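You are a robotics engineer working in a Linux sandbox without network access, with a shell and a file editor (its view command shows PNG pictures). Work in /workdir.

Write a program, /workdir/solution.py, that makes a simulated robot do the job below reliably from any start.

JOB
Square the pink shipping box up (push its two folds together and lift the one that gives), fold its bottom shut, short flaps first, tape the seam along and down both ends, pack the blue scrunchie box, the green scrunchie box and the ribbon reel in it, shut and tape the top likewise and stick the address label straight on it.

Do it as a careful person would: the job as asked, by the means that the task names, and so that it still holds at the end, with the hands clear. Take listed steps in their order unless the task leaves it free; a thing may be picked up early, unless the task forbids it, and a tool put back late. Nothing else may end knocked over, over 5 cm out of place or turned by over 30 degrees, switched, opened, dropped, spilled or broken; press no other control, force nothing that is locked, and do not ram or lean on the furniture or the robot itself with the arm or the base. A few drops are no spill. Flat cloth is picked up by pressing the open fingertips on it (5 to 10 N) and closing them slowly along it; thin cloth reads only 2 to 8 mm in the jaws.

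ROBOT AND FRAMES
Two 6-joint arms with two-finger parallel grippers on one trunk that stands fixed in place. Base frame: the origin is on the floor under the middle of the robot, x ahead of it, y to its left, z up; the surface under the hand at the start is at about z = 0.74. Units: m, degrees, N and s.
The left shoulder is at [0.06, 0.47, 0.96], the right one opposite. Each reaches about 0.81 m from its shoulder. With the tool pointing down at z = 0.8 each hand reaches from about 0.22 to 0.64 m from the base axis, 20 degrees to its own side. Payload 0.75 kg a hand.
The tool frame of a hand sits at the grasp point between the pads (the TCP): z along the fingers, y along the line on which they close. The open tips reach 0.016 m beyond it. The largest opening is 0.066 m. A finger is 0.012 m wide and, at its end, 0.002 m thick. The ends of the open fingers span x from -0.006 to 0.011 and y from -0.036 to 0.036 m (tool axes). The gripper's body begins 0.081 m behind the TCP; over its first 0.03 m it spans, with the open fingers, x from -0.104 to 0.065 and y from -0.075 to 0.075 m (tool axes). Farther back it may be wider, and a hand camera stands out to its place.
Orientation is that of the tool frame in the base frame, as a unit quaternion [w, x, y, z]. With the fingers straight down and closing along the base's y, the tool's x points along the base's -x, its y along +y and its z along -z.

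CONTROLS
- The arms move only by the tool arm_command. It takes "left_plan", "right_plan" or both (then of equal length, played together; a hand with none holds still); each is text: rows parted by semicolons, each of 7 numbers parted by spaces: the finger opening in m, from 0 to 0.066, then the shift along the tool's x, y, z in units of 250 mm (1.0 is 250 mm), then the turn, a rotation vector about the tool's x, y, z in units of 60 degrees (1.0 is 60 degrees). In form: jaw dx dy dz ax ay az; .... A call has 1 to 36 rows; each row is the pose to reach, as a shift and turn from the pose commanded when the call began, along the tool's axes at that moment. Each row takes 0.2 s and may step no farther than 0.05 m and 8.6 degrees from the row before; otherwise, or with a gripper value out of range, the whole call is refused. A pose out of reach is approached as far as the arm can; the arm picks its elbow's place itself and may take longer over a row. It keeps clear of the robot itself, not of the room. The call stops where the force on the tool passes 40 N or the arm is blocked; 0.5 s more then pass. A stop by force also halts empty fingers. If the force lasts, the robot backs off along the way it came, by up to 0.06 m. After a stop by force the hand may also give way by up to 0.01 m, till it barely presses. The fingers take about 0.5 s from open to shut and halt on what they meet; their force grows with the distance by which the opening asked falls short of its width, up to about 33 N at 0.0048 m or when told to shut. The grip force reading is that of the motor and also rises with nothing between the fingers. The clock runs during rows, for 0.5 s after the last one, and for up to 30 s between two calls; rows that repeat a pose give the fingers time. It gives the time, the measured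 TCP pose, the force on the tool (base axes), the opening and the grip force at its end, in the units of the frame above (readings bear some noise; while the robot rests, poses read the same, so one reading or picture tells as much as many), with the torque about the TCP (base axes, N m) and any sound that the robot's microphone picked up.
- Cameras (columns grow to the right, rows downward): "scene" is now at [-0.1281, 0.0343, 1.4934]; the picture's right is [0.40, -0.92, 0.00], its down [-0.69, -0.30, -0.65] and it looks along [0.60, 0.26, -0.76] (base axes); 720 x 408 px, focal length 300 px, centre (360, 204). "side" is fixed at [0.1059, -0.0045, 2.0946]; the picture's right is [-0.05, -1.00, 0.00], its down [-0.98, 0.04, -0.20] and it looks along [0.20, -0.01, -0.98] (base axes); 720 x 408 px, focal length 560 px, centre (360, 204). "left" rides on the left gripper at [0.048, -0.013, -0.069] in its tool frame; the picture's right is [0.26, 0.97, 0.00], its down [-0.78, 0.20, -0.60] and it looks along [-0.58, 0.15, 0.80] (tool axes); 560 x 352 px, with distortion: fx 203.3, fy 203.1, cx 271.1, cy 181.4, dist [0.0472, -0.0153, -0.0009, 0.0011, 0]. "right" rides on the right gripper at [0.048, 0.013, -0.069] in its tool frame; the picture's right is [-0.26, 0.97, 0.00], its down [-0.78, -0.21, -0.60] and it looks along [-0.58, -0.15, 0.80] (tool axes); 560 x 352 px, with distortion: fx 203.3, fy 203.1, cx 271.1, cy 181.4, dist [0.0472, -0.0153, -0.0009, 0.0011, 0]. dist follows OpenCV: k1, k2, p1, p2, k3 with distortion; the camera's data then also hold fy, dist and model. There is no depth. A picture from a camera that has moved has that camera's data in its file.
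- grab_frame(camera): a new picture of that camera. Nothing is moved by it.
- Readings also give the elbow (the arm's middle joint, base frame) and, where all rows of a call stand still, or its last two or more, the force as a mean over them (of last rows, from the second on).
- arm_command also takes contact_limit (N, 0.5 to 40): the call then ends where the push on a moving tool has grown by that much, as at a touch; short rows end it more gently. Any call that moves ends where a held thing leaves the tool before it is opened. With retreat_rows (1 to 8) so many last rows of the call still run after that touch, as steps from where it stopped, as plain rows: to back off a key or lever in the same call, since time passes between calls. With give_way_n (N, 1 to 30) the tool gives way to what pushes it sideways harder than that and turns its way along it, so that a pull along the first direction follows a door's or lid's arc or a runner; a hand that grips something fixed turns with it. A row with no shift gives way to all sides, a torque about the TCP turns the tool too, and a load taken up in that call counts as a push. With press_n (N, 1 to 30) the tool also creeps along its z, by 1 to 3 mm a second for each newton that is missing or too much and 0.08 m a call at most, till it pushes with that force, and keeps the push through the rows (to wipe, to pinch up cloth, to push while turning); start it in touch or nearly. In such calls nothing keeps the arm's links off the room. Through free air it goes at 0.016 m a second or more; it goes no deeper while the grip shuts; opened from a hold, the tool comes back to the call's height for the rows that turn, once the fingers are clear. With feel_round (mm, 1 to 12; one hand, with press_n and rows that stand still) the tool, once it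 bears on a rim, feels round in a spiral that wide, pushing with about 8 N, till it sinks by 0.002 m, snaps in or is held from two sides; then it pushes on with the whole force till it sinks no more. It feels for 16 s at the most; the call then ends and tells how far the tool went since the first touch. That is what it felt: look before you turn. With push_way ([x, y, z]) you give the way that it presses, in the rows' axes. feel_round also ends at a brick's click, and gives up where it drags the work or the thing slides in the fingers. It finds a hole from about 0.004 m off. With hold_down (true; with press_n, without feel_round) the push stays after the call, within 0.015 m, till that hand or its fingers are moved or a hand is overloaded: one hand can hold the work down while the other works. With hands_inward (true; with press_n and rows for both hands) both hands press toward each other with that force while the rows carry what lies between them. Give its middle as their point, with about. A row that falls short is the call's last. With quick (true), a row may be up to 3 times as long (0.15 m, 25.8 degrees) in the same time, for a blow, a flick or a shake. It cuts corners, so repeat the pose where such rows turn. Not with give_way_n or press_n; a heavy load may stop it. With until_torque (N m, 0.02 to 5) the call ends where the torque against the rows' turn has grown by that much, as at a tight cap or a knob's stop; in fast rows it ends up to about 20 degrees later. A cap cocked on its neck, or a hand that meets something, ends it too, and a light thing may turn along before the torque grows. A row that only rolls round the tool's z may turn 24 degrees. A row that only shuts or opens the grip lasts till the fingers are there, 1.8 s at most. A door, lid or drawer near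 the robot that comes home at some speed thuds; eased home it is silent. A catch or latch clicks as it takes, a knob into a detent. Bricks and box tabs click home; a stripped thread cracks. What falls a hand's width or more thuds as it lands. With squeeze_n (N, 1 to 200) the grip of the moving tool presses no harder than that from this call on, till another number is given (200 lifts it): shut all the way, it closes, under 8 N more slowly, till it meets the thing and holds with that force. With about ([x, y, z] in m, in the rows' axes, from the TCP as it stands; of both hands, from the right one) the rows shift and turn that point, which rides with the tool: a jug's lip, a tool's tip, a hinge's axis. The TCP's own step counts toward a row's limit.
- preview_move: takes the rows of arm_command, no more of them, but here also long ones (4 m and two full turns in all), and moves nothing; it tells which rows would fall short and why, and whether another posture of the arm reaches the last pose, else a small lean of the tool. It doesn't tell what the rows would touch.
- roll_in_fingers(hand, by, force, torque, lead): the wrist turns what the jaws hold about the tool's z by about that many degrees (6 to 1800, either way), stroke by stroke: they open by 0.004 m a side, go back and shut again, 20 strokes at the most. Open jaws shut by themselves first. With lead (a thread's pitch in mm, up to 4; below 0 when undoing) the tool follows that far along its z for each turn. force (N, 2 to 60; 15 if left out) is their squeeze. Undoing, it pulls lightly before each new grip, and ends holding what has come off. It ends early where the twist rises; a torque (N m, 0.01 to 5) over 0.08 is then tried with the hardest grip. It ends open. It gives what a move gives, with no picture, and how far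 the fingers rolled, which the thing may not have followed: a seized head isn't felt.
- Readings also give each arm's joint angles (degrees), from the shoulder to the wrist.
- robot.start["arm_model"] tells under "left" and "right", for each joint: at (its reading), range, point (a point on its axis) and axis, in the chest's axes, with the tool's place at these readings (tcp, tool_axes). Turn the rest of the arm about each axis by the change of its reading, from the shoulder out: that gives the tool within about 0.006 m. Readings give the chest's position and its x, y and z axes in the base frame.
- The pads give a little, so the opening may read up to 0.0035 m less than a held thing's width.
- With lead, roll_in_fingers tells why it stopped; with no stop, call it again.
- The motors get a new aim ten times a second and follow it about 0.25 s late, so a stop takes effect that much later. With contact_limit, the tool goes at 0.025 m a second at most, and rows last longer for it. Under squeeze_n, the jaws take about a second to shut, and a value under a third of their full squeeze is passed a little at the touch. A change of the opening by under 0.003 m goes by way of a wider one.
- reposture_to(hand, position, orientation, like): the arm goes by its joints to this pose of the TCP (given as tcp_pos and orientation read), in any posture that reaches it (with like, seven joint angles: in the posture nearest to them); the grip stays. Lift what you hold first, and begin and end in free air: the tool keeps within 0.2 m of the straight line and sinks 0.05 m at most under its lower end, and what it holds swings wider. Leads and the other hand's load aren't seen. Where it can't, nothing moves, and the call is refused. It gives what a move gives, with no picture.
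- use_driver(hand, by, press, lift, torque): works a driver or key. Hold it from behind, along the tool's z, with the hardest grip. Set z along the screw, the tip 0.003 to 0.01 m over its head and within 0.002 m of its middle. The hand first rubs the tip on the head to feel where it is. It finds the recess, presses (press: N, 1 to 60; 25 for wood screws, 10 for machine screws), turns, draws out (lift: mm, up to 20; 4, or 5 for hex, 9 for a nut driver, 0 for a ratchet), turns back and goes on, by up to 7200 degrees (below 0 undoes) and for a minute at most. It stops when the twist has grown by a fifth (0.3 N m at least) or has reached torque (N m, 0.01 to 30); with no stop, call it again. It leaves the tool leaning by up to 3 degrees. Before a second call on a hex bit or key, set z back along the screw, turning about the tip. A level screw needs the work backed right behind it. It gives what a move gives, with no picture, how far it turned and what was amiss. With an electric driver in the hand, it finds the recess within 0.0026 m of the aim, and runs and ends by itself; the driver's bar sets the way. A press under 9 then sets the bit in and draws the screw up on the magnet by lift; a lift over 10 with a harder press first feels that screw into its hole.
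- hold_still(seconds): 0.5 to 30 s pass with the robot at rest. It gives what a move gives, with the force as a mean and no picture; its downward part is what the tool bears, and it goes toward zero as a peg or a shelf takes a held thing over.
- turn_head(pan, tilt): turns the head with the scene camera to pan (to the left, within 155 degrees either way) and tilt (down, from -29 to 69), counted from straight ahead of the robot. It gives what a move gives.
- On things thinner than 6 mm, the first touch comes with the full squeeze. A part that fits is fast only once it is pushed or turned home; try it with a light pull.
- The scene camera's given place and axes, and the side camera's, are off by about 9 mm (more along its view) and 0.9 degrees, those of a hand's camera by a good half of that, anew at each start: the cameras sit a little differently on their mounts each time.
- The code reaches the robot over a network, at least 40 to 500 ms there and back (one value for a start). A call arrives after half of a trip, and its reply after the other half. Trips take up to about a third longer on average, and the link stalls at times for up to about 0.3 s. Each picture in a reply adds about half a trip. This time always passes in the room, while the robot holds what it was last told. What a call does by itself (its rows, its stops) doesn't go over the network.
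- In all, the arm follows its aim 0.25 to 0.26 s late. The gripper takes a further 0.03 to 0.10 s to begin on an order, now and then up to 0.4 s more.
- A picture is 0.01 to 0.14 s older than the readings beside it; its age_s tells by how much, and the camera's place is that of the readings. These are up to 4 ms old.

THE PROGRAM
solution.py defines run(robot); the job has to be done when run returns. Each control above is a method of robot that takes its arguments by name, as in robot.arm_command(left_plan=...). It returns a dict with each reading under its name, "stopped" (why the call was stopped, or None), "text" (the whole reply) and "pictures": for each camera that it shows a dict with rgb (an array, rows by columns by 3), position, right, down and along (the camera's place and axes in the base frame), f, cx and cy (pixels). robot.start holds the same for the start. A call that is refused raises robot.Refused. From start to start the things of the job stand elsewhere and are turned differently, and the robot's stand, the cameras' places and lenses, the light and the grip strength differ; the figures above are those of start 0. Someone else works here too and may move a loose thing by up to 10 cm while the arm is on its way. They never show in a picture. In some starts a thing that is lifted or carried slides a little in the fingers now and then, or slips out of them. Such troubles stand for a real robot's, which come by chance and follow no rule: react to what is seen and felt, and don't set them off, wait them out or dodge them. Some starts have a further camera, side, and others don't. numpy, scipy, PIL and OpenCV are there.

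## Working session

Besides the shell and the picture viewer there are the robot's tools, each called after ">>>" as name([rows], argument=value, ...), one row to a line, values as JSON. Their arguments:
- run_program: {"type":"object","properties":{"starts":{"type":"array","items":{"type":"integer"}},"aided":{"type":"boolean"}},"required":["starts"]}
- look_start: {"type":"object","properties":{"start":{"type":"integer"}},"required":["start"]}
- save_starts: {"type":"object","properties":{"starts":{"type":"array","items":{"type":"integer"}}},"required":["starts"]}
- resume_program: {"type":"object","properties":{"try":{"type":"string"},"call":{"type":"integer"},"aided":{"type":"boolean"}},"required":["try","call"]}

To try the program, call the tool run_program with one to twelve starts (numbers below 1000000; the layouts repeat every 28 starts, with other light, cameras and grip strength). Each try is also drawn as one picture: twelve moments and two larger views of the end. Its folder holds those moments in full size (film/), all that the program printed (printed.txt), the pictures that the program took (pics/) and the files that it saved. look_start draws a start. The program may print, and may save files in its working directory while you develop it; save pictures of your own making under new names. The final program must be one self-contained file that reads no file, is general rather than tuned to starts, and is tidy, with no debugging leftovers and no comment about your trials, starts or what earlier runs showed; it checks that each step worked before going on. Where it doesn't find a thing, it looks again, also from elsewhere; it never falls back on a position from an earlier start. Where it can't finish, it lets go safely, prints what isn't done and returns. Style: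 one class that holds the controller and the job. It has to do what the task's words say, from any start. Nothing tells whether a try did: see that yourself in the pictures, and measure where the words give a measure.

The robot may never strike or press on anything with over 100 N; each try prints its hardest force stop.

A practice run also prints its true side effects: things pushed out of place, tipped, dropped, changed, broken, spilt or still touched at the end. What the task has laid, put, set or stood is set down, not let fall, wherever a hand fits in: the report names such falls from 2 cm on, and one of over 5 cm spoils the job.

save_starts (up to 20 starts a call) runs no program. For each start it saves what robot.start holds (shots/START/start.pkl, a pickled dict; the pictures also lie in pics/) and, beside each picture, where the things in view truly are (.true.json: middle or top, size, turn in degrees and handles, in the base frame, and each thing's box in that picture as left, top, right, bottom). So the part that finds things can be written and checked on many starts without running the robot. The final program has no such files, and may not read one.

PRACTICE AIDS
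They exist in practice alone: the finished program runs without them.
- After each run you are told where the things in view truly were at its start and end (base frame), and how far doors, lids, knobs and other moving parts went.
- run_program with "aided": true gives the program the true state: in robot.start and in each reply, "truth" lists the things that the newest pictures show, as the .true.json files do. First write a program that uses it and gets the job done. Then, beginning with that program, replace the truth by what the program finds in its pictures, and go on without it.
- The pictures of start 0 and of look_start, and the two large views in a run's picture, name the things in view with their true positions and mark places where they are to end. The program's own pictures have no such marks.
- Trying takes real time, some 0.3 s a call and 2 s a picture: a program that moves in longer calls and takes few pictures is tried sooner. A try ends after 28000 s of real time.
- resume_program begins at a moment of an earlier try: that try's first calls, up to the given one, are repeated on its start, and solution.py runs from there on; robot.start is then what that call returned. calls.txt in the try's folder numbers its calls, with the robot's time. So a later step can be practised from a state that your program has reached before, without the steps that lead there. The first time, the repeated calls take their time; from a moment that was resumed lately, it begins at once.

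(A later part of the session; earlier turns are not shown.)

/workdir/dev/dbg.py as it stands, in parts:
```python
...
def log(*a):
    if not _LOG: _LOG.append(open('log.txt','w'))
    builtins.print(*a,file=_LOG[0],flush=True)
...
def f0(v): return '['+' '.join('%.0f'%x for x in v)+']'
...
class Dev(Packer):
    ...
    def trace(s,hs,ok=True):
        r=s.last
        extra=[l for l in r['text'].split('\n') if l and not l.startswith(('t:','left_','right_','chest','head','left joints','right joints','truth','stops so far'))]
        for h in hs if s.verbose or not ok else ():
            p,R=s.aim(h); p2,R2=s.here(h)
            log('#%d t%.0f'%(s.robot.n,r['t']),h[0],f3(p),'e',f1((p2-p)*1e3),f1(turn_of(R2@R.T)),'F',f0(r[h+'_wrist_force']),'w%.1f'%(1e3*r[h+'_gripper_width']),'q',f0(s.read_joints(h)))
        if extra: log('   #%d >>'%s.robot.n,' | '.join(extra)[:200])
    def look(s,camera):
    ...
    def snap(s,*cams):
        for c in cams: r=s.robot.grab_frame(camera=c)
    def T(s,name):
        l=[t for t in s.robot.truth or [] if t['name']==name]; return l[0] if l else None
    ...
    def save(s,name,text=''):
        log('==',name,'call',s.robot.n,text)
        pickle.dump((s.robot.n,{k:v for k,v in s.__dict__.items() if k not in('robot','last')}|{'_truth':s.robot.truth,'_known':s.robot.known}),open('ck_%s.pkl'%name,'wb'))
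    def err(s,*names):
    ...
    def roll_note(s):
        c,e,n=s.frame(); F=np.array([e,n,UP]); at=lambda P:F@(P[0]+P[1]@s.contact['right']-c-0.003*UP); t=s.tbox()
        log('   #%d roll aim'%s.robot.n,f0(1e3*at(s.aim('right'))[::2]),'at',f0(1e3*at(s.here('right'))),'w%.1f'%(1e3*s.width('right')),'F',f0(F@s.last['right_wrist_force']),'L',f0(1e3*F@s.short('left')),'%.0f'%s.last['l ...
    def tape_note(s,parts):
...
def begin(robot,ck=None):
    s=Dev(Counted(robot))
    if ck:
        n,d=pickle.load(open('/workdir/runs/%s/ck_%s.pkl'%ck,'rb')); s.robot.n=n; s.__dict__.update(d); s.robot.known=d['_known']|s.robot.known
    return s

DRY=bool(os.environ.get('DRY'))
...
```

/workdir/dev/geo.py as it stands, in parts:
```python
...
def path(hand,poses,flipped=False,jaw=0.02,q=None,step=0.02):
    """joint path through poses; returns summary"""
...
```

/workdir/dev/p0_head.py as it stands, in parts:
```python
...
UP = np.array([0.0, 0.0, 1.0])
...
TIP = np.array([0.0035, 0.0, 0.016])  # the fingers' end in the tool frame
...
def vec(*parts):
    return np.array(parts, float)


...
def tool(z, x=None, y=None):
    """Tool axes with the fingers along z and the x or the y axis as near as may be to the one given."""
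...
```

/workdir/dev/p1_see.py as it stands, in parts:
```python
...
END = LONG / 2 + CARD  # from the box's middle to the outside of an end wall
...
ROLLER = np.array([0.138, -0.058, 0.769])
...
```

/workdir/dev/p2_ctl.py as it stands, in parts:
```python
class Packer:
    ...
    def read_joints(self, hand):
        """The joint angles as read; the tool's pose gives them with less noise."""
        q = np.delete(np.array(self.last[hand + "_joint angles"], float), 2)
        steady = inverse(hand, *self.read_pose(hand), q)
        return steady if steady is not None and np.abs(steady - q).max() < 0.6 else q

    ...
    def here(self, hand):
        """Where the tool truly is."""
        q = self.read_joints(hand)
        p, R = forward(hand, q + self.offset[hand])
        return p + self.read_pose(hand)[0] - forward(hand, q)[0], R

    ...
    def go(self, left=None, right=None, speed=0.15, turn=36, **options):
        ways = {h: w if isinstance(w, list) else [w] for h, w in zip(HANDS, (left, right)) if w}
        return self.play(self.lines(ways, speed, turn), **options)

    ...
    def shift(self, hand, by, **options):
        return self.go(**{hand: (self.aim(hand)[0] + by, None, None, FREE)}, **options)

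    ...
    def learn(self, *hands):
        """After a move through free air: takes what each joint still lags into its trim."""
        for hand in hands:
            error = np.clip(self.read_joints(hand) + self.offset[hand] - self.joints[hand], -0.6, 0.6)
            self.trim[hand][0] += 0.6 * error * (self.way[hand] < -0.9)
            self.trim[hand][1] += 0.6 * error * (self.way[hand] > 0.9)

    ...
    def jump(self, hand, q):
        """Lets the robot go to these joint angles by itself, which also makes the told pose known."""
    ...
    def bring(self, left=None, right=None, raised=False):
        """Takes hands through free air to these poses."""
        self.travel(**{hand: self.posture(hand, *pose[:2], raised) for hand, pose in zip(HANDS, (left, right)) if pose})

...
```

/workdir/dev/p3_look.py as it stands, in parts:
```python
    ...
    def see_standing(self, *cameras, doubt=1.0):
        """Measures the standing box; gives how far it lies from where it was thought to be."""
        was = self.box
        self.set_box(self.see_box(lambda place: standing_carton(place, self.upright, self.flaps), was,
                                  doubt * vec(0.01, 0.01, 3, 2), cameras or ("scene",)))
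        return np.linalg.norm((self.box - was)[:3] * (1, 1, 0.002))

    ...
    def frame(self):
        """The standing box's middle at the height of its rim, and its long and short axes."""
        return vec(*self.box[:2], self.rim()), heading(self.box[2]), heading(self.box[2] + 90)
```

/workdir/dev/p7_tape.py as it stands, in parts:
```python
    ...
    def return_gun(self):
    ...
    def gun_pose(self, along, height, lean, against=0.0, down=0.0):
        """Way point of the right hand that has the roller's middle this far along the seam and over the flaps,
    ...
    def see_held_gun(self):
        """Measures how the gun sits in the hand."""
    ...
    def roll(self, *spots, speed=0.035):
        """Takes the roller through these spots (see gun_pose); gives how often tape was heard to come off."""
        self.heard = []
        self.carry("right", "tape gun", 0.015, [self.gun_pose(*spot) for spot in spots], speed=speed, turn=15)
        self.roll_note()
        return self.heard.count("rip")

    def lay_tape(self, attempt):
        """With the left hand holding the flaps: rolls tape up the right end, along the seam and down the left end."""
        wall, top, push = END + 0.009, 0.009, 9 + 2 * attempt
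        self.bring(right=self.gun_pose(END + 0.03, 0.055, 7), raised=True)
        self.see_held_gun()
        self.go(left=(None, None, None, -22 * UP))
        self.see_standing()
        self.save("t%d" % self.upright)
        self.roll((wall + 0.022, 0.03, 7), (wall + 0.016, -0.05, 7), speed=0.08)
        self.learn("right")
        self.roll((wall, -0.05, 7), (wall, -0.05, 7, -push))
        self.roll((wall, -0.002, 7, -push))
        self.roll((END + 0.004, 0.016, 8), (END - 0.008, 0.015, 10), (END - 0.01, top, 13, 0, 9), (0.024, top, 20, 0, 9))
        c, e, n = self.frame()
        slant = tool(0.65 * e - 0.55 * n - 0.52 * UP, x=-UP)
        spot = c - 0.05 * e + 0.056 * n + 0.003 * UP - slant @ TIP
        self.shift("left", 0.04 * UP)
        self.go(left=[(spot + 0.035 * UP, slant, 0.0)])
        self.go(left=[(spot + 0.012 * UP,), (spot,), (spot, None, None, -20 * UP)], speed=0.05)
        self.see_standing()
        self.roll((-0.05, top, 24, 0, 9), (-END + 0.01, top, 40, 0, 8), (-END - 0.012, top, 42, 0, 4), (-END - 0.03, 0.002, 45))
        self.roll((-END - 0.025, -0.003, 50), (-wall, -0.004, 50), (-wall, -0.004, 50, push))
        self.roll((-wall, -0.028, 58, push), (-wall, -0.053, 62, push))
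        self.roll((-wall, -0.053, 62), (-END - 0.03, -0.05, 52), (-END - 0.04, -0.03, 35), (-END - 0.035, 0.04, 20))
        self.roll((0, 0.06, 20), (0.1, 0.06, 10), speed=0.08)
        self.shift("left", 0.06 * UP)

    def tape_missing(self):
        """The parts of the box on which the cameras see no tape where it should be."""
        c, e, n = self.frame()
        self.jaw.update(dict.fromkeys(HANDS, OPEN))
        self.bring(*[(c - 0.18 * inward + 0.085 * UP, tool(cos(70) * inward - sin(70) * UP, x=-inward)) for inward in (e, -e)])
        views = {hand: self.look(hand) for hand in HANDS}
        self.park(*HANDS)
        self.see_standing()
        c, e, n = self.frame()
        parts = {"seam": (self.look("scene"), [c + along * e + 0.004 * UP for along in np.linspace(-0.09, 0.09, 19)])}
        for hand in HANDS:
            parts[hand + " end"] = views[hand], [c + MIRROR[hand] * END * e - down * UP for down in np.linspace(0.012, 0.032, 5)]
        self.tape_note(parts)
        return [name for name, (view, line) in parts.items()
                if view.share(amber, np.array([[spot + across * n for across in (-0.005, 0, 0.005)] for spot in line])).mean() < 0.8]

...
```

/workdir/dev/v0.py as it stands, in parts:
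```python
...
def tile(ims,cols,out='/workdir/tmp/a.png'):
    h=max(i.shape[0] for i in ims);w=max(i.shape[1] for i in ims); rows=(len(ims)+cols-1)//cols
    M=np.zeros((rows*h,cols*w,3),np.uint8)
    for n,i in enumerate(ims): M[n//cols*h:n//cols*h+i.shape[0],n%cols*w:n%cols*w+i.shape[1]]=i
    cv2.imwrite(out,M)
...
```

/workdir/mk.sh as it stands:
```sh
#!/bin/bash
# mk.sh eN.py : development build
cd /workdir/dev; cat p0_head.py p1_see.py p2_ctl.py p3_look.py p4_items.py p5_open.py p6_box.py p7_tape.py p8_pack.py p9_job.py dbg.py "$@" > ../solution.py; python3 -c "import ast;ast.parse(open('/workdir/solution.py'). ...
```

View /workdir/runs/079_start22/film.png

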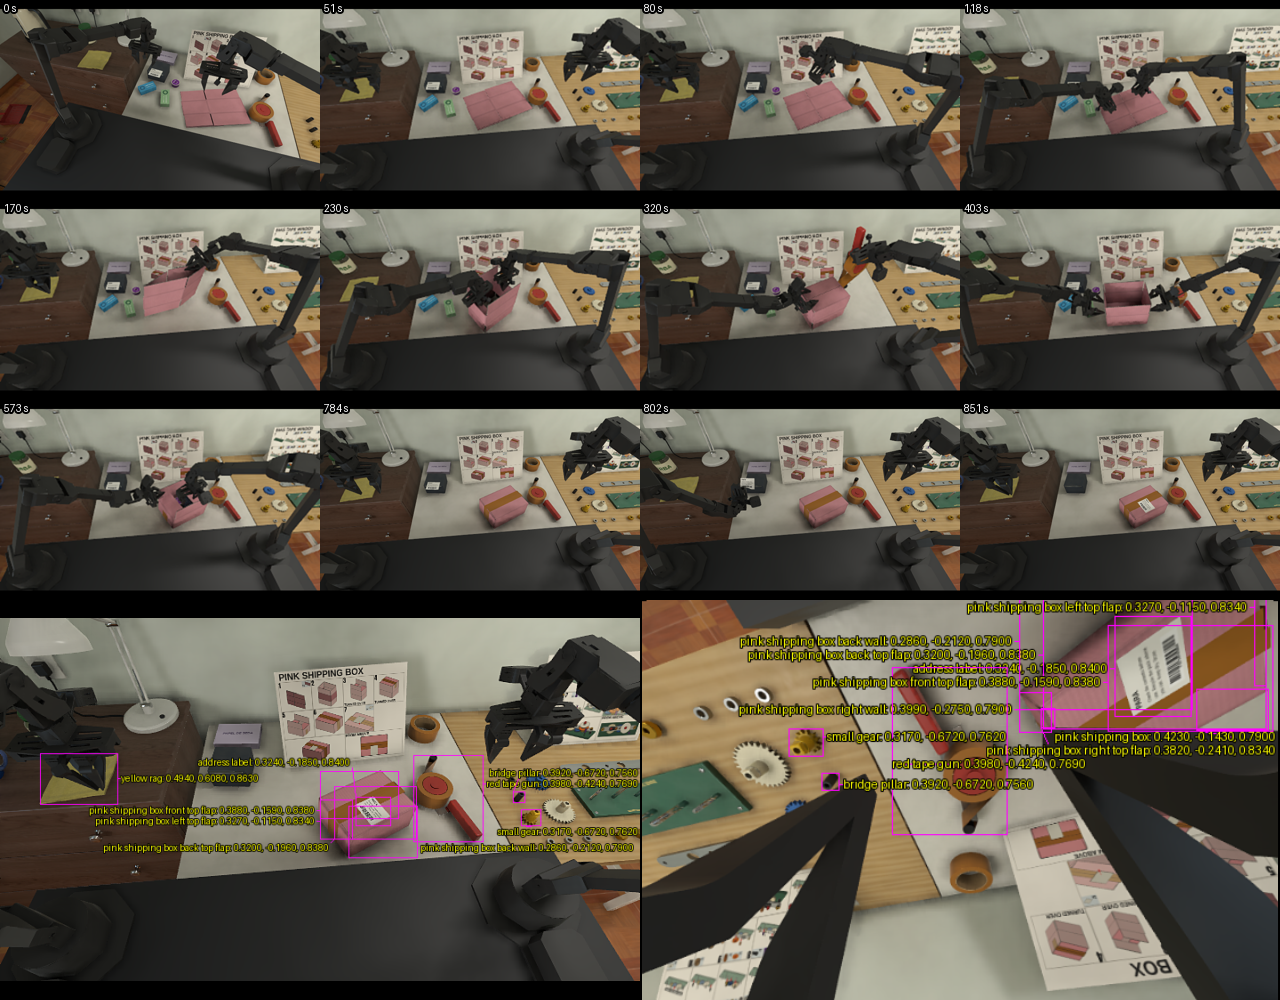

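```bash
cd /workdir/dev; python3 - <<'E'
from v0 import *
f=sorted(glob.glob('../runs/079_start22/pics/*right.png')); a=cv2.imread(f[-1])
g=sorted(glob.glob('../runs/079_start22/pics/*scene.png')); b=cv2.imread(g[-1])[50:270,290:560]
tile([a,cv2.resize(b,None,fx=2.4,fy=2.4,interpolation=cv2.INTER_CUBIC)],2)
E
```

```text
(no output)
```

View /workdir/tmp/a.png

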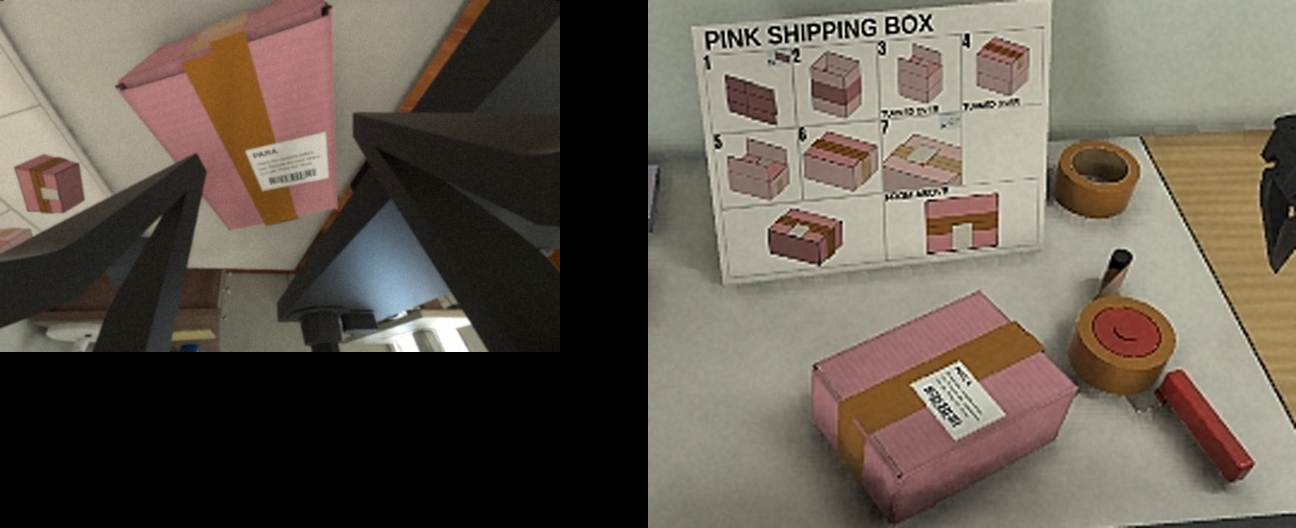

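```bash
cd /workdir; nproc; for i in 0 22; do echo "-- $i"; grep -a "roll aim\|   tape\|gun slip\|== t\|FAILED" runs/068_start$i/log.txt | sed 's/roll aim//; s/rip/r/g' | cut -c1-125; done
```

```text
2
-- 0
   gun slip 1.3 [-2 1 -0 -1 1] ag [71 72] model-true [-2 6 -4] fit-true [-1 6 -0] tilt 91
== t0 call 124 
   #125  [134 -50] at [132 -3 -56] w21.8 F [1 -1 1] L [0 2 1] 20 box [1 -9] -69 
   #126  [118 -50] at [112 -1 -53] w21.8 F [6 -6 -5] L [0 2 1] 19 box [1 -9] -69 
   #127  [118 -2] at [109 -1 -3] w22.0 F [5 2 -11] L [0 2 1] 19 box [1 -9] -69 r
   #128  [24 9] at [29 -3 7] w23.5 F [8 -5 -2] L [0 2 1] 20 box [1 -9] -69 r r r
   #134  [-138 2] at [-141 -4 -2] w22.0 F [20 -9 -9] L [1 3 4] 20 box [1 -9] -69 r r r r
   #135  [-117 -4] at [-121 -0 -10] w22.0 F [-23 6 -5] L [1 3 4] 18 box [10 -7] -67 r
   #136  [-117 -53] at [-120 -3 -59] w22.0 F [16 -8 -4] L [1 3 4] 20 box [11 -8] -67 r r
   #137  [-143 40] at [-143 -0 38] w21.8 F [-15 8 1] L [1 3 4] 19 box [11 -8] -67 
   #138  [100 60] at [99 -0 59] w21.8 F [-4 8 2] L [1 3 4] 19 box [11 -8] -67 snap
   tape seam 9999999999999999999 left end 99999 right end 99999
   gun slip 1.4 [-3 0 0 -2 2] ag [65 58] model-true [-2 7 -8] fit-true [-0 7 -3] tilt 91
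== t1 call 251 
   #252  [134 -50] at [130 -2 -52] w21.8 F [-1 1 1] L [6 -0 1] 16 box [2 -8] -67 
   #253  [118 -50] at [113 0 -50] w22.0 F [5 -8 -3] L [6 -0 1] 16 box [2 -8] -67 r snap r
   #254  [118 -2] at [109 0 -2] w22.0 F [5 1 -10] L [6 -0 1] 16 box [2 -8] -67 snap r snap r
   #255  [24 9] at [25 -1 8] w22.7 F [7 -5 -0] L [6 -0 1] 17 box [2 -8] -67 r r r
   #260  [-138 2] at [-140 0 0] w22.0 F [15 -7 -6] L [4 -1 4] 19 box [-1 -8] -67 r r r r
   #261  [-117 -4] at [-123 4 1] w22.0 F [-23 7 -1] L [4 -1 4] 19 box [-1 -8] -67 r
   #262  [-117 -53] at [-100 8 -28] w25.1 F [16 -7 7] L [4 -1 4] 20 box [-1 -8] -67 r
   #263  [-143 40] at [-143 0 39] w22.0 F [-13 7 -3] L [4 -1 4] 19 box [-1 -8] -67 r
   #264  [100 60] at [101 0 57] w22.0 F [-4 9 -2] L [4 -1 4] 19 box [-1 -8] -67 snap
   tape seam 9999999999999999999 left end 00000 right end 98777
FAILED #276 t714 no tape is seen on the left end tape:1577
   gun slip 0.7 [-3 1 0 -1 2] ag [78 56] model-true [-1 8 -7] fit-true [-0 7 -2] tilt 91
== t1 call 291 
   #292  [134 -50] at [131 -4 -54] w21.8 F [-1 0 -1] L [3 -1 1] 16 box [2 -8] -67 
   #293  [118 -50] at [112 -1 -51] w22.0 F [6 -9 -3] L [3 -1 1] 16 box [2 -8] -67 r
   #294  [118 -2] at [106 1 -2] w22.2 F [5 2 -10] L [4 -1 1] 15 box [2 -8] -67 snap r
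   #295  [24 9] at [28 -2 7] w23.1 F [6 -7 1] L [4 -1 1] 16 box [2 -8] -67 r r
   #300  [-138 2] at [-142 -2 -4] w22.0 F [15 -7 -4] L [2 3 4] 18 box [-1 -8] -67 r r r r
   #301  [-117 -4] at [-116 2 -0] w22.0 F [-19 6 -2] L [2 4 4] 18 box [8 -6] -65 r
   #302  [-117 -53] at [-115 6 -22] w23.8 F [1 -5 13] L [2 4 3] 18 box [18 -5] -64 
   #303  [-143 40] at [-146 2 39] w21.8 F [-13 7 -3] L [2 4 4] 18 box [18 -5] -64 
   #304  [100 60] at [99 1 58] w21.8 F [-4 10 -2] L [2 4 4] 18 box [18 -5] -64 snap
   tape seam 9999999999999999999 left end 80000 right end 88887
FAILED #315 t811 no tape is seen on the left end tape:1577
-- 22
   gun slip -1.5 [-0 0 -0 -0 0] ag [75 70] model-true [1 3 -9] fit-true [1 1 -8] tilt 88
== t0 call 137 
   #138  [134 -50] at [132 -4 -57] w21.8 F [1 1 1] L [-0 0 0] 18 box [-1 -5] -67 
   #139  [118 -50] at [113 -2 -52] w22.1 F [4 -8 -6] L [-0 0 0] 17 box [-1 -5] -67 r
   #140  [118 -2] at [105 1 -0] w22.1 F [3 2 -10] L [-0 0 0] 17 box [-1 -5] -67 r
   #141  [24 9] at [26 -5 4] w21.8 F [7 -4 -3] L [-0 0 0] 18 box [-1 -5] -67 r r r
   #147  [-138 2] at [-141 -5 -4] w21.8 F [18 -8 -8] L [0 0 4] 17 box [-2 -5] -67 r r r r
   #148  [-117 -4] at [-114 0 -2] w22.1 F [-8 1 -5] L [0 0 4] 17 box [-2 -5] -67 
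   #149  [-117 -53] at [-112 -3 -58] w21.8 F [4 -3 -3] L [0 0 4] 17 box [4 -5] -66 r
   #150  [-143 40] at [-147 -1 38] w21.8 F [-14 6 0] L [0 0 4] 20 box [4 -5] -66 snap
   #151  [100 60] at [97 2 59] w21.8 F [-4 9 1] L [0 1 4] 19 box [4 -5] -66 
   tape seam 9999999999999999999 left end 99999 right end 99999
   gun slip 0.2 [0 -1 0 1 -0] ag [77 53] model-true [1 2 -3] fit-true [0 3 -4] tilt 90
== t1 call 264 
   #265  [134 -50] at [131 -1 -49] w21.8 F [-1 1 1] L [3 2 -0] 18 box [0 -3] -67 
   #266  [118 -50] at [112 1 -50] w22.1 F [7 -9 -3] L [4 2 -0] 18 box [0 -3] -67 r
   #267  [118 -2] at [104 5 2] w22.1 F [4 1 -8] L [4 2 -0] 17 box [0 -3] -67 r
   #268  [24 9] at [24 1 7] w21.8 F [7 -6 -2] L [4 2 -0] 18 box [0 -3] -67 r r r
   #273  [-138 2] at [-143 1 1] w21.8 F [15 -6 -5] L [2 -1 4] 19 box [-3 -4] -67 r r r r
   #274  [-117 -4] at [-107 8 2] w21.8 F [-8 5 -5] L [2 -1 3] 21 box [-3 -4] -67 r
   #275  [-117 -53] at [-101 10 -28] w24.8 F [15 -5 8] L [2 -1 3] 20 box [-3 -4] -67 r
   #276  [-143 40] at [-147 -1 39] w22.1 F [-12 6 -2] L [3 -1 3] 19 box [-3 -4] -67 r
   #277  [100 60] at [98 -0 59] w21.8 F [-4 9 -1] L [3 -1 3] 20 box [-3 -4] -67 snap
   tape seam 9999999999999999999 left end 00000 right end 99998
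FAILED #288 t693 no tape is seen on the left end tape:1577
   gun slip -0.6 [-0 -0 0 -0 0] ag [79 45] model-true [1 3 -5] fit-true [1 3 -5] tilt 90
== t1 call 303 
   #304  [134 -50] at [131 -4 -54] w21.8 F [-0 0 -1] L [2 -2 -0] 16 box [0 -3] -67 
   #305  [118 -50] at [111 -0 -52] w22.1 F [5 -6 -2] L [2 -2 -0] 16 box [0 -3] -67 r
   #306  [118 -2] at [103 3 2] w22.1 F [5 1 -10] L [3 -2 -0] 17 box [0 -3] -67 r
   #307  [24 9] at [26 -2 6] w22.1 F [6 -5 0] L [2 -2 -0] 17 box [0 -3] -67 r r r
   #312  [-138 2] at [-142 -3 -3] w21.8 F [15 -6 -5] L [4 2 3] 17 box [-3 -4] -67 r r r r
   #313  [-117 -4] at [-115 -0 1] w22.1 F [-14 3 -3] L [4 3 3] 16 box [-3 -4] -67 
   #314  [-117 -53] at [-112 0 -59] w22.4 F [12 -7 -1] L [4 3 3] 17 box [2 -3] -66 r snap r
   #315  [-143 40] at [-145 1 40] w22.1 F [-13 7 -3] L [4 3 4] 17 box [2 -3] -66 snap
   #316  [100 60] at [99 1 59] w22.1 F [-3 8 -1] L [4 3 4] 18 box [2 -3] -66 
   tape seam 9999999999999999999 left end 99999 right end 99999
FAILED #338 t805 the label does not come off its feeder take_label:1658 < stick_label:1673
FAILED #352 t833 the label does not come off its feeder take_label:1658 < stick_label:1673
```

```bash
cd /workdir/dev; cat > e49.py <<'E'
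TRIES=1
def main(robot):
    s=begin(robot,('068_start0','t1')); wall=END+0.009
    def G():
        g=s.T('red tape gun'); R=s.here('right')[1]@s.gun_axes; c,e,n=s.frame()
        log('      gun yaw off %.1f lean %.1f'%(np.degrees(np.arcsin(R[:,2]@e)),np.degrees(np.arcsin(R[:,0]@e))),g and (g['yaw'],g['tilt']),s.read_joints('right').round())
    for lean,push,z in((7,9,-.05),(7,9,-.04),(14,9,-.05),(0,9,-.05),(7,5,-.05)):
        log('--',lean,push,z)
        s.go(right=[s.gun_pose(wall+.022,.03,lean),s.gun_pose(wall+.016,z,lean)],speed=.08); s.learn('right')
        s.roll((wall,z,lean),(wall,z,lean,-push)); G()
        s.roll((wall,z+.016,lean,-push)); s.roll((wall,z+.032,lean,-push)); s.roll((wall,-.002,lean,-push)); G()
        s.roll((wall+.02,0,lean),(wall+.02,.11,lean+10),speed=.08)
    s.snap('scene')
E
../mk.sh e49.py; W=0.002 python3 dry.py 0 068_start0 t1; grep -a "gun yaw" ../tmp/dry/log.txt
```

```text
dry ok, t 51
      gun yaw off 0.7 lean 4.6 (-58.0, 91) [ 33. -13. 137. 114.  -9.  65.]
      gun yaw off 0.2 lean 4.5 (-58.0, 91) [ 33. -20. 131. 144. -17.  34.]
      gun yaw off 0.5 lean 4.6 (-58.0, 91) [ 33. -14. 136. 123. -10.  56.]
      gun yaw off 0.1 lean 4.5 (-58.0, 91) [ 33. -20. 131. 144. -17.  34.]
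      gun yaw off 1.0 lean 12.0 (-58.0, 91) [ 42. -11. 135. 104. -20.  73.]
      gun yaw off 0.5 lean 11.1 (-58.0, 91) [ 42. -18. 130. 125. -25.  51.]
      gun yaw off -1.1 lean -1.8 (-58.0, 91) [ 25. -13. 138. 160.  -1.  20.]
      gun yaw off -2.1 lean -2.2 (-58.0, 91) [ 25. -20. 132. 170. -13.  11.]
      gun yaw off 0.2 lean 5.7 (-58.0, 91) [ 33. -13. 137. 113. -10.  65.]
      gun yaw off -0.1 lean 5.6 (-58.0, 91) [ 33. -20. 131. 143. -17.  34.]
```

>>> resume_program(try="068_start0", call=251, aided=true)

```text
start 0: the program ran to its end; ended at 703 s after 31 calls; force stops 0; side effects: order box back top is still touched; order box front top is still touched; order gun is still touched; picture: runs/080_start0/film.png
truly, at the start (base frame, m): pink shipping box middle [0.386, -0.09, 0.742], turned -88.0 degrees; scrunchie box middle [0.313, 0.212, 0.757], turned 85.0 degrees; pink shipping box inside top [0.344, -0.091, 0.818], turned -88.0 degrees; scrunchie box middle [0.499, 0.237, 0.757], turned 128.0 degrees; ribbon reel middle [0.44, 0.104, 0.753], turned -57.0 degrees; address label middle [0.59, 0.163, 0.816], turned -96.0 degrees; pink shipping box left bottom flap middle [0.302, -0.063, 0.748], turned to 0.0 degrees (shut 90.0, open 0.0); pink shipping box left wall middle [0.385, -0.06, 0.748], turned to 2.0 degrees (shut 90.0, open 0.0); pink shipping box front bottom flap middle [0.299, -0.093, 0.742], turned to 0.0 degrees (shut 90.0, open 0.0); pink shipping box left top flap middle [0.467, -0.057, 0.748], turned to 0.0 degrees (shut 90.0, open 0.0); pink shipping box front top flap middle [0.472, -0.087, 0.742], turned to 0.0 degrees (shut 90.0, open 0.0); pink shipping box back wall middle [0.391, -0.239, 0.751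], turned to 178.0 degrees (shut 90.0, open 0.0); pink shipping box back bottom flap middle [0.305, -0.243, 0.751], turned to 0.0 degrees (shut 90.0, open 0.0); pink shipping box back top flap middle [0.477, -0.236, 0.751], turned to 0.0 degrees (shut 90.0, open 0.0); label feeder middle [0.643, 0.157, 0.777], turned -96.0 degrees
truly, at the end (base frame, m): pink shipping box middle [0.417, -0.147, 0.79], turned -67.0 degrees; scrunchie box middle [0.377, -0.213, 0.764], turned -159.0 degrees; scrunchie box middle [0.355, -0.146, 0.763], turned -155.0 degrees; ribbon reel middle [0.374, -0.169, 0.794], turned 28.0 degrees; address label middle [0.59, 0.163, 0.816], turned -96.0 degrees; pink shipping box left top flap middle [0.32, -0.115, 0.834], turned to 90.0 degrees (shut 90.0, open 0.0); red tape gun middle [0.408, -0.319, 1.096], turned -64.0 degrees; pink shipping box left wall middle [0.305, -0.08, 0.79], turned to 89.1 degrees (shut 90.0, open 0.0); pink shipping box front top flap middle [0.382, -0.162, 0.838], turned to 90.3 degrees (shut 90.0, open 0.0); pink shipping box back top flap middle [0.312, -0.194, 0.838], turned to 90.3 degrees (shut 90.0, open 0.0); pink shipping box left bottom flap middle [0.32, -0.115, 0.745], turned to 89.7 degrees (shut 90.0, open 0.0); pink shipping box back wall middle [0.277, -0.209, 0.79], turned to 90.9 degrees (shut 90.0, open 0.0); pink shipping box front bottom flap middle [0.382, -0.162, 0.742], turned to 90.0 degrees (shut 90.0, open 0.0); pink shipping box back bottom flap middle [0.312, -0.194, 0.742], turned to 90.0 degrees (shut 90.0, open 0.0); pink shipping box right top flap middle [0.374, -0.241, 0.834], turned to 90.0 degrees (shut 90.0, open 0.0); pink shipping box right wall middle [0.389, -0.276,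 0.79], turned to 89.1 degrees (shut 90.0, open 0.0)
truly, parts that move: pink shipping box left bottom flap turns from 90 (shut) to 0 (open) degrees: 0 at the start, 0 to 137.3 on the way, 89.7 at the end; pink shipping box left wall turns from 90 (shut) to 0 (open) degrees: 2 at the start, 2 to 135 on the way, 89.1 at the end; pink shipping box front bottom flap turns from 90 (shut) to 0 (open) degrees: 0 at the start, -0.4 to 90.3 on the way, 90 at the end; pink shipping box left top flap turns from 90 (shut) to 0 (open) degrees: 0 at the start, -0.6 to 124.5 on the way, 90 at the end; pink shipping box front top flap turns from 90 (shut) to 0 (open) degrees: 0 at the start, -0.3 to 90.3 on the way, 90.3 at the end; pink shipping box back wall turns from 90 (shut) to 0 (open) degrees: 178 at the start, 45 to 178 on the way, 90.9 at the end; pink shipping box back bottom flap turns from 90 (shut) to 0 (open) degrees: 0 at the start, -10.2 to 90.3 on the way, 90 at the end; pink shipping box back top flap turns from 90 (shut) to 0 (open) degrees: 0 at the start, -3.7 to 90.3 on the way, 90.3 at the end
```

```bash
cd /workdir; sed 's/roll aim//; s/rip/r/g' runs/080*/log.txt | cut -c1-125
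```

```text
-- 7 9 -0.05
   #293 >> heard: r
   #293  [118 -50] at [110 -7 -54] w22.0 F [5 -8 -3] L [0 1 1] 16 box [2 -8] -67 r
      gun yaw off 0.9 lean 7.5 (-67.0, 90) [ 34. -13. 138. 115. -11.  61.]
   #294 >> heard: snap, r
   #294  [118 -34] at [107 -5 -36] w22.2 F [7 2 -11] L [0 1 1] 16 box [2 -8] -67 snap r
   #295 >> heard: r
   #295  [118 -18] at [107 -5 -20] w22.2 F [5 2 -11] L [1 1 1] 16 box [2 -8] -67 r
   #296  [118 -2] at [106 -3 -3] w22.2 F [5 2 -10] L [1 1 1] 16 box [2 -8] -67 
      gun yaw off 0.2 lean 6.7 (-58.0, 92) [ 34. -18. 132. 141. -18.  36.]
   #297 >> heard: snap
   #297  [138 110] at [130 -5 104] w22.0 F [4 -7 -10] L [1 1 1] 16 box [2 -8] -67 snap
-- 7 9 -0.04
   #299  [118 -40] at [111 -5 -44] w22.0 F [7 -9 -4] L [1 1 1] 16 box [2 -8] -67 
      gun yaw off 0.1 lean 7.3 (-57.0, 92) [ 34. -14. 137. 120. -13.  57.]
   #300 >> heard: r
   #300  [118 -24] at [109 -3 -25] w22.0 F [6 2 -10] L [1 1 1] 17 box [2 -8] -67 r
   #301 >> heard: r
   #301  [118 -8] at [109 -4 -11] w22.0 F [6 2 -12] L [1 1 1] 16 box [2 -8] -67 r
   #302  [118 -2] at [109 -3 -3] w22.0 F [5 2 -10] L [1 1 1] 16 box [2 -8] -67 
      gun yaw off -0.6 lean 6.4 (-52.0, 92) [ 34. -18. 132. 140. -18.  37.]
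   #303 >> heard: snap
   #303  [138 110] at [130 -5 105] w22.0 F [4 -7 -10] L [1 1 1] 17 box [2 -8] -67 snap
-- 14 9 -0.05
   #305  [118 -50] at [112 -4 -53] w22.0 F [7 -8 -3] L [1 1 1] 16 box [2 -8] -67 
      gun yaw off -0.1 lean 14.1 (-61.0, 92) [ 42. -11. 136. 105. -22.  72.]
   #306 >> heard: r, snap, r
   #306  [118 -34] at [110 -4 -36] w22.0 F [5 2 -10] L [1 1 1] 17 box [2 -8] -67 r snap r
   #307 >> heard: r
   #307  [118 -18] at [109 -3 -20] w22.0 F [5 1 -11] L [1 1 1] 17 box [2 -8] -67 r
   #308  [118 -2] at [108 -3 -2] w22.0 F [4 2 -10] L [1 1 1] 16 box [2 -8] -67 
      gun yaw off -0.5 lean 13.1 (-58.0, 93) [ 42. -16. 130. 125. -27.  50.]
   #309 >> heard: snap
   #309  [138 110] at [137 -4 105] w22.0 F [4 -7 -10] L [1 1 1] 16 box [2 -8] -67 snap
-- 0 9 -0.05
   #311  [118 -50] at [111 -2 -52] w22.0 F [2 -9 -4] L [1 1 1] 16 box [2 -8] -67 
      gun yaw off -2.7 lean -0.6 (0.0, 93) [ 25. -13. 139. 137.  -3.  44.]
   #312  [118 -34] at [110 -3 -35] w22.0 F [5 3 -12] L [1 1 1] 17 box [2 -8] -67 
   #313  [118 -18] at [111 -3 -20] w22.0 F [3 1 -12] L [1 1 1] 16 box [2 -8] -67 
   #314  [118 -2] at [111 -6 -4] w22.0 F [4 2 -12] L [1 1 1] 16 box [2 -8] -67 
      gun yaw off -3.0 lean -0.5 (-9.0, 92) [ 26. -19. 133. 164. -14.  16.]
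   #315  [138 110] at [133 -4 107] w22.0 F [1 -4 -10] L [1 1 1] 16 box [2 -8] -67 
-- 7 5 -0.05
   #317  [118 -50] at [114 -4 -53] w22.0 F [2 -7 -2] L [1 1 1] 18 box [2 -8] -67 
      gun yaw off -1.2 lean 6.4 (-54.0, 92) [ 33. -13. 138. 114. -11.  65.]
   #318  [118 -34] at [111 -4 -35] w22.0 F [2 2 -8] L [1 1 1] 16 box [2 -8] -67 
   #319  [118 -18] at [111 -1 -19] w22.0 F [3 2 -11] L [1 1 1] 17 box [2 -8] -67 
   #320  [118 -2] at [111 -0 -3] w22.0 F [3 2 -10] L [1 1 1] 16 box [2 -8] -67 
      gun yaw off -2.2 lean 5.6 (-48.0, 93) [ 33. -18. 132. 140. -18.  39.]
   #321  [138 110] at [138 -5 105] w22.0 F [4 -7 -9] L [1 1 1] 17 box [2 -8] -67 
```

```bash
cd /workdir/dev
python3 - <<'E'
s=open('dbg.py').read()
s=s.replace("        log('==',name,'call',s.robot.n,text)\n","        while os.path.exists('ck_%s.pkl'%name) and not DRY: name+='x'\n        log('==',name,'call',s.robot.n,text)\n")
s=s.replace("""t and 'box %s %.0f'%(f0(1e3*F[:2]@(t[0]-c)),t[3]),' '.join(s.heard))""","""t and 'box %s %.0f'%(f0(1e3*F[:2]@(t[0]-c)),t[3]),s.gun_off(F),' '.join(s.heard))
    def gun_off(s,F):
        g=s.T('red tape gun'); p,R=s.here('right')
        return g and 'g'+f0(1e3*F@(vec(*g['centre'])-p-R@(s.contact['right']+s.gun_axes@(vec(0,0,.769)-ROLLER))))""")
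s=s.replace("if extra: log(","if extra and not (len(extra)==1 and 'heard: rip' in extra[0] and 'thud' not in extra[0]): log(")
open('dbg.py','w').write(s)
s=open('p7_tape.py').read()
a=s.index("    def lay_tape("); b=s.index("    def tape_missing(")
s=s[:a]+'''    def lay_tape(self, attempt):
        """With the left hand holding the flaps: rolls tape up the right end, along the seam and down the left end."""
        self.bring(right=self.gun_pose(END + 0.03, 0.055, 10), raised=True)
        self.see_held_gun()
        self.go(left=(None, None, None, -22 * UP))
        self.see_standing()
        self.save("t%d" % self.upright)
        self.lay(attempt)

    def lay(self, attempt):
        wall, top, push = END + 0.005, 0.007, 9 + 2 * attempt
        self.roll((wall + 0.026, 0.03, 10), (wall + 0.02, -0.043, 10), speed=0.08)
        self.learn("right")
        self.roll((wall, -0.043, 10), (wall, -0.043, 10, -push))
        self.roll((wall, -0.002, 10, -push))
        self.roll((END + 0.004, 0.016, 10), (END - 0.008, 0.015, 11), (END - 0.01, top, 13, 0, 9), (0.024, top, 20, 0, 9))
        c, e, n = self.frame()
        slant = tool(0.65 * e - 0.55 * n - 0.52 * UP, x=-UP)
        spot = c - 0.05 * e + 0.056 * n + 0.003 * UP - slant @ TIP
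        self.shift("left", 0.04 * UP)
        self.go(left=[(spot + 0.035 * UP, slant, 0.0)])
        self.go(left=[(spot + 0.012 * UP,), (spot,), (spot, None, None, -20 * UP)], speed=0.05)
        self.see_standing()
        self.roll((-0.05, top, 24, 0, 9), (-END + 0.01, top, 40, 0, 8), (-END - 0.012, top, 42, 0, 4), (-END - 0.03, 0.002, 45))
        self.see_held_gun()
        self.roll((-END - 0.027, -0.018, 52))
        self.roll((-END - 0.009, -0.019, 54), (-END - 0.009, -0.019, 54, push))
        self.roll((-END - 0.009, -0.03, 58, push), (-END - 0.009, -0.042, 61, push))
        self.roll((-END - 0.009, -0.042, 61), (-END - 0.03, -0.04, 52), (-END - 0.04, -0.025, 35), (-END - 0.035, 0.04, 20))
        self.roll((0, 0.06, 20), (0.1, 0.06, 10), speed=0.08)
        self.shift("left", 0.06 * UP)

'''+s[b:]
open('p7_tape.py','w').write(s)
E
cat > e50.py <<'E'
TRIES=1
def main(robot):
    s=begin(robot,('068_start0','t1'))
    s.jump('right',s.joints['right']); s.jump('left',s.joints['left']); s.go(left=(None,None,None,-22*UP))
    s.see_held_gun(); s.lay(0); s.return_gun(); s.tape_missing()
E
../mk.sh e50.py; W=0.002 python3 dry.py 0 068_start0 t1; grep -a TIGHT ../tmp/dry/log.txt
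```

```text
JOINT JUMP left [ 65.  34.  97.  -0. -23.   2.] [ 61.  36.  93. -28. -22.  24.]
JOINT JUMP left [ 61.  36.  93. -28. -22.  24.] [ 57.  37.  90. -55. -24.  45.]
dry ok, t 68
TIGHT right platform -45 [0.414 -0.462 0.767] ['return_gun', 'main', 'run', '<module>']
```

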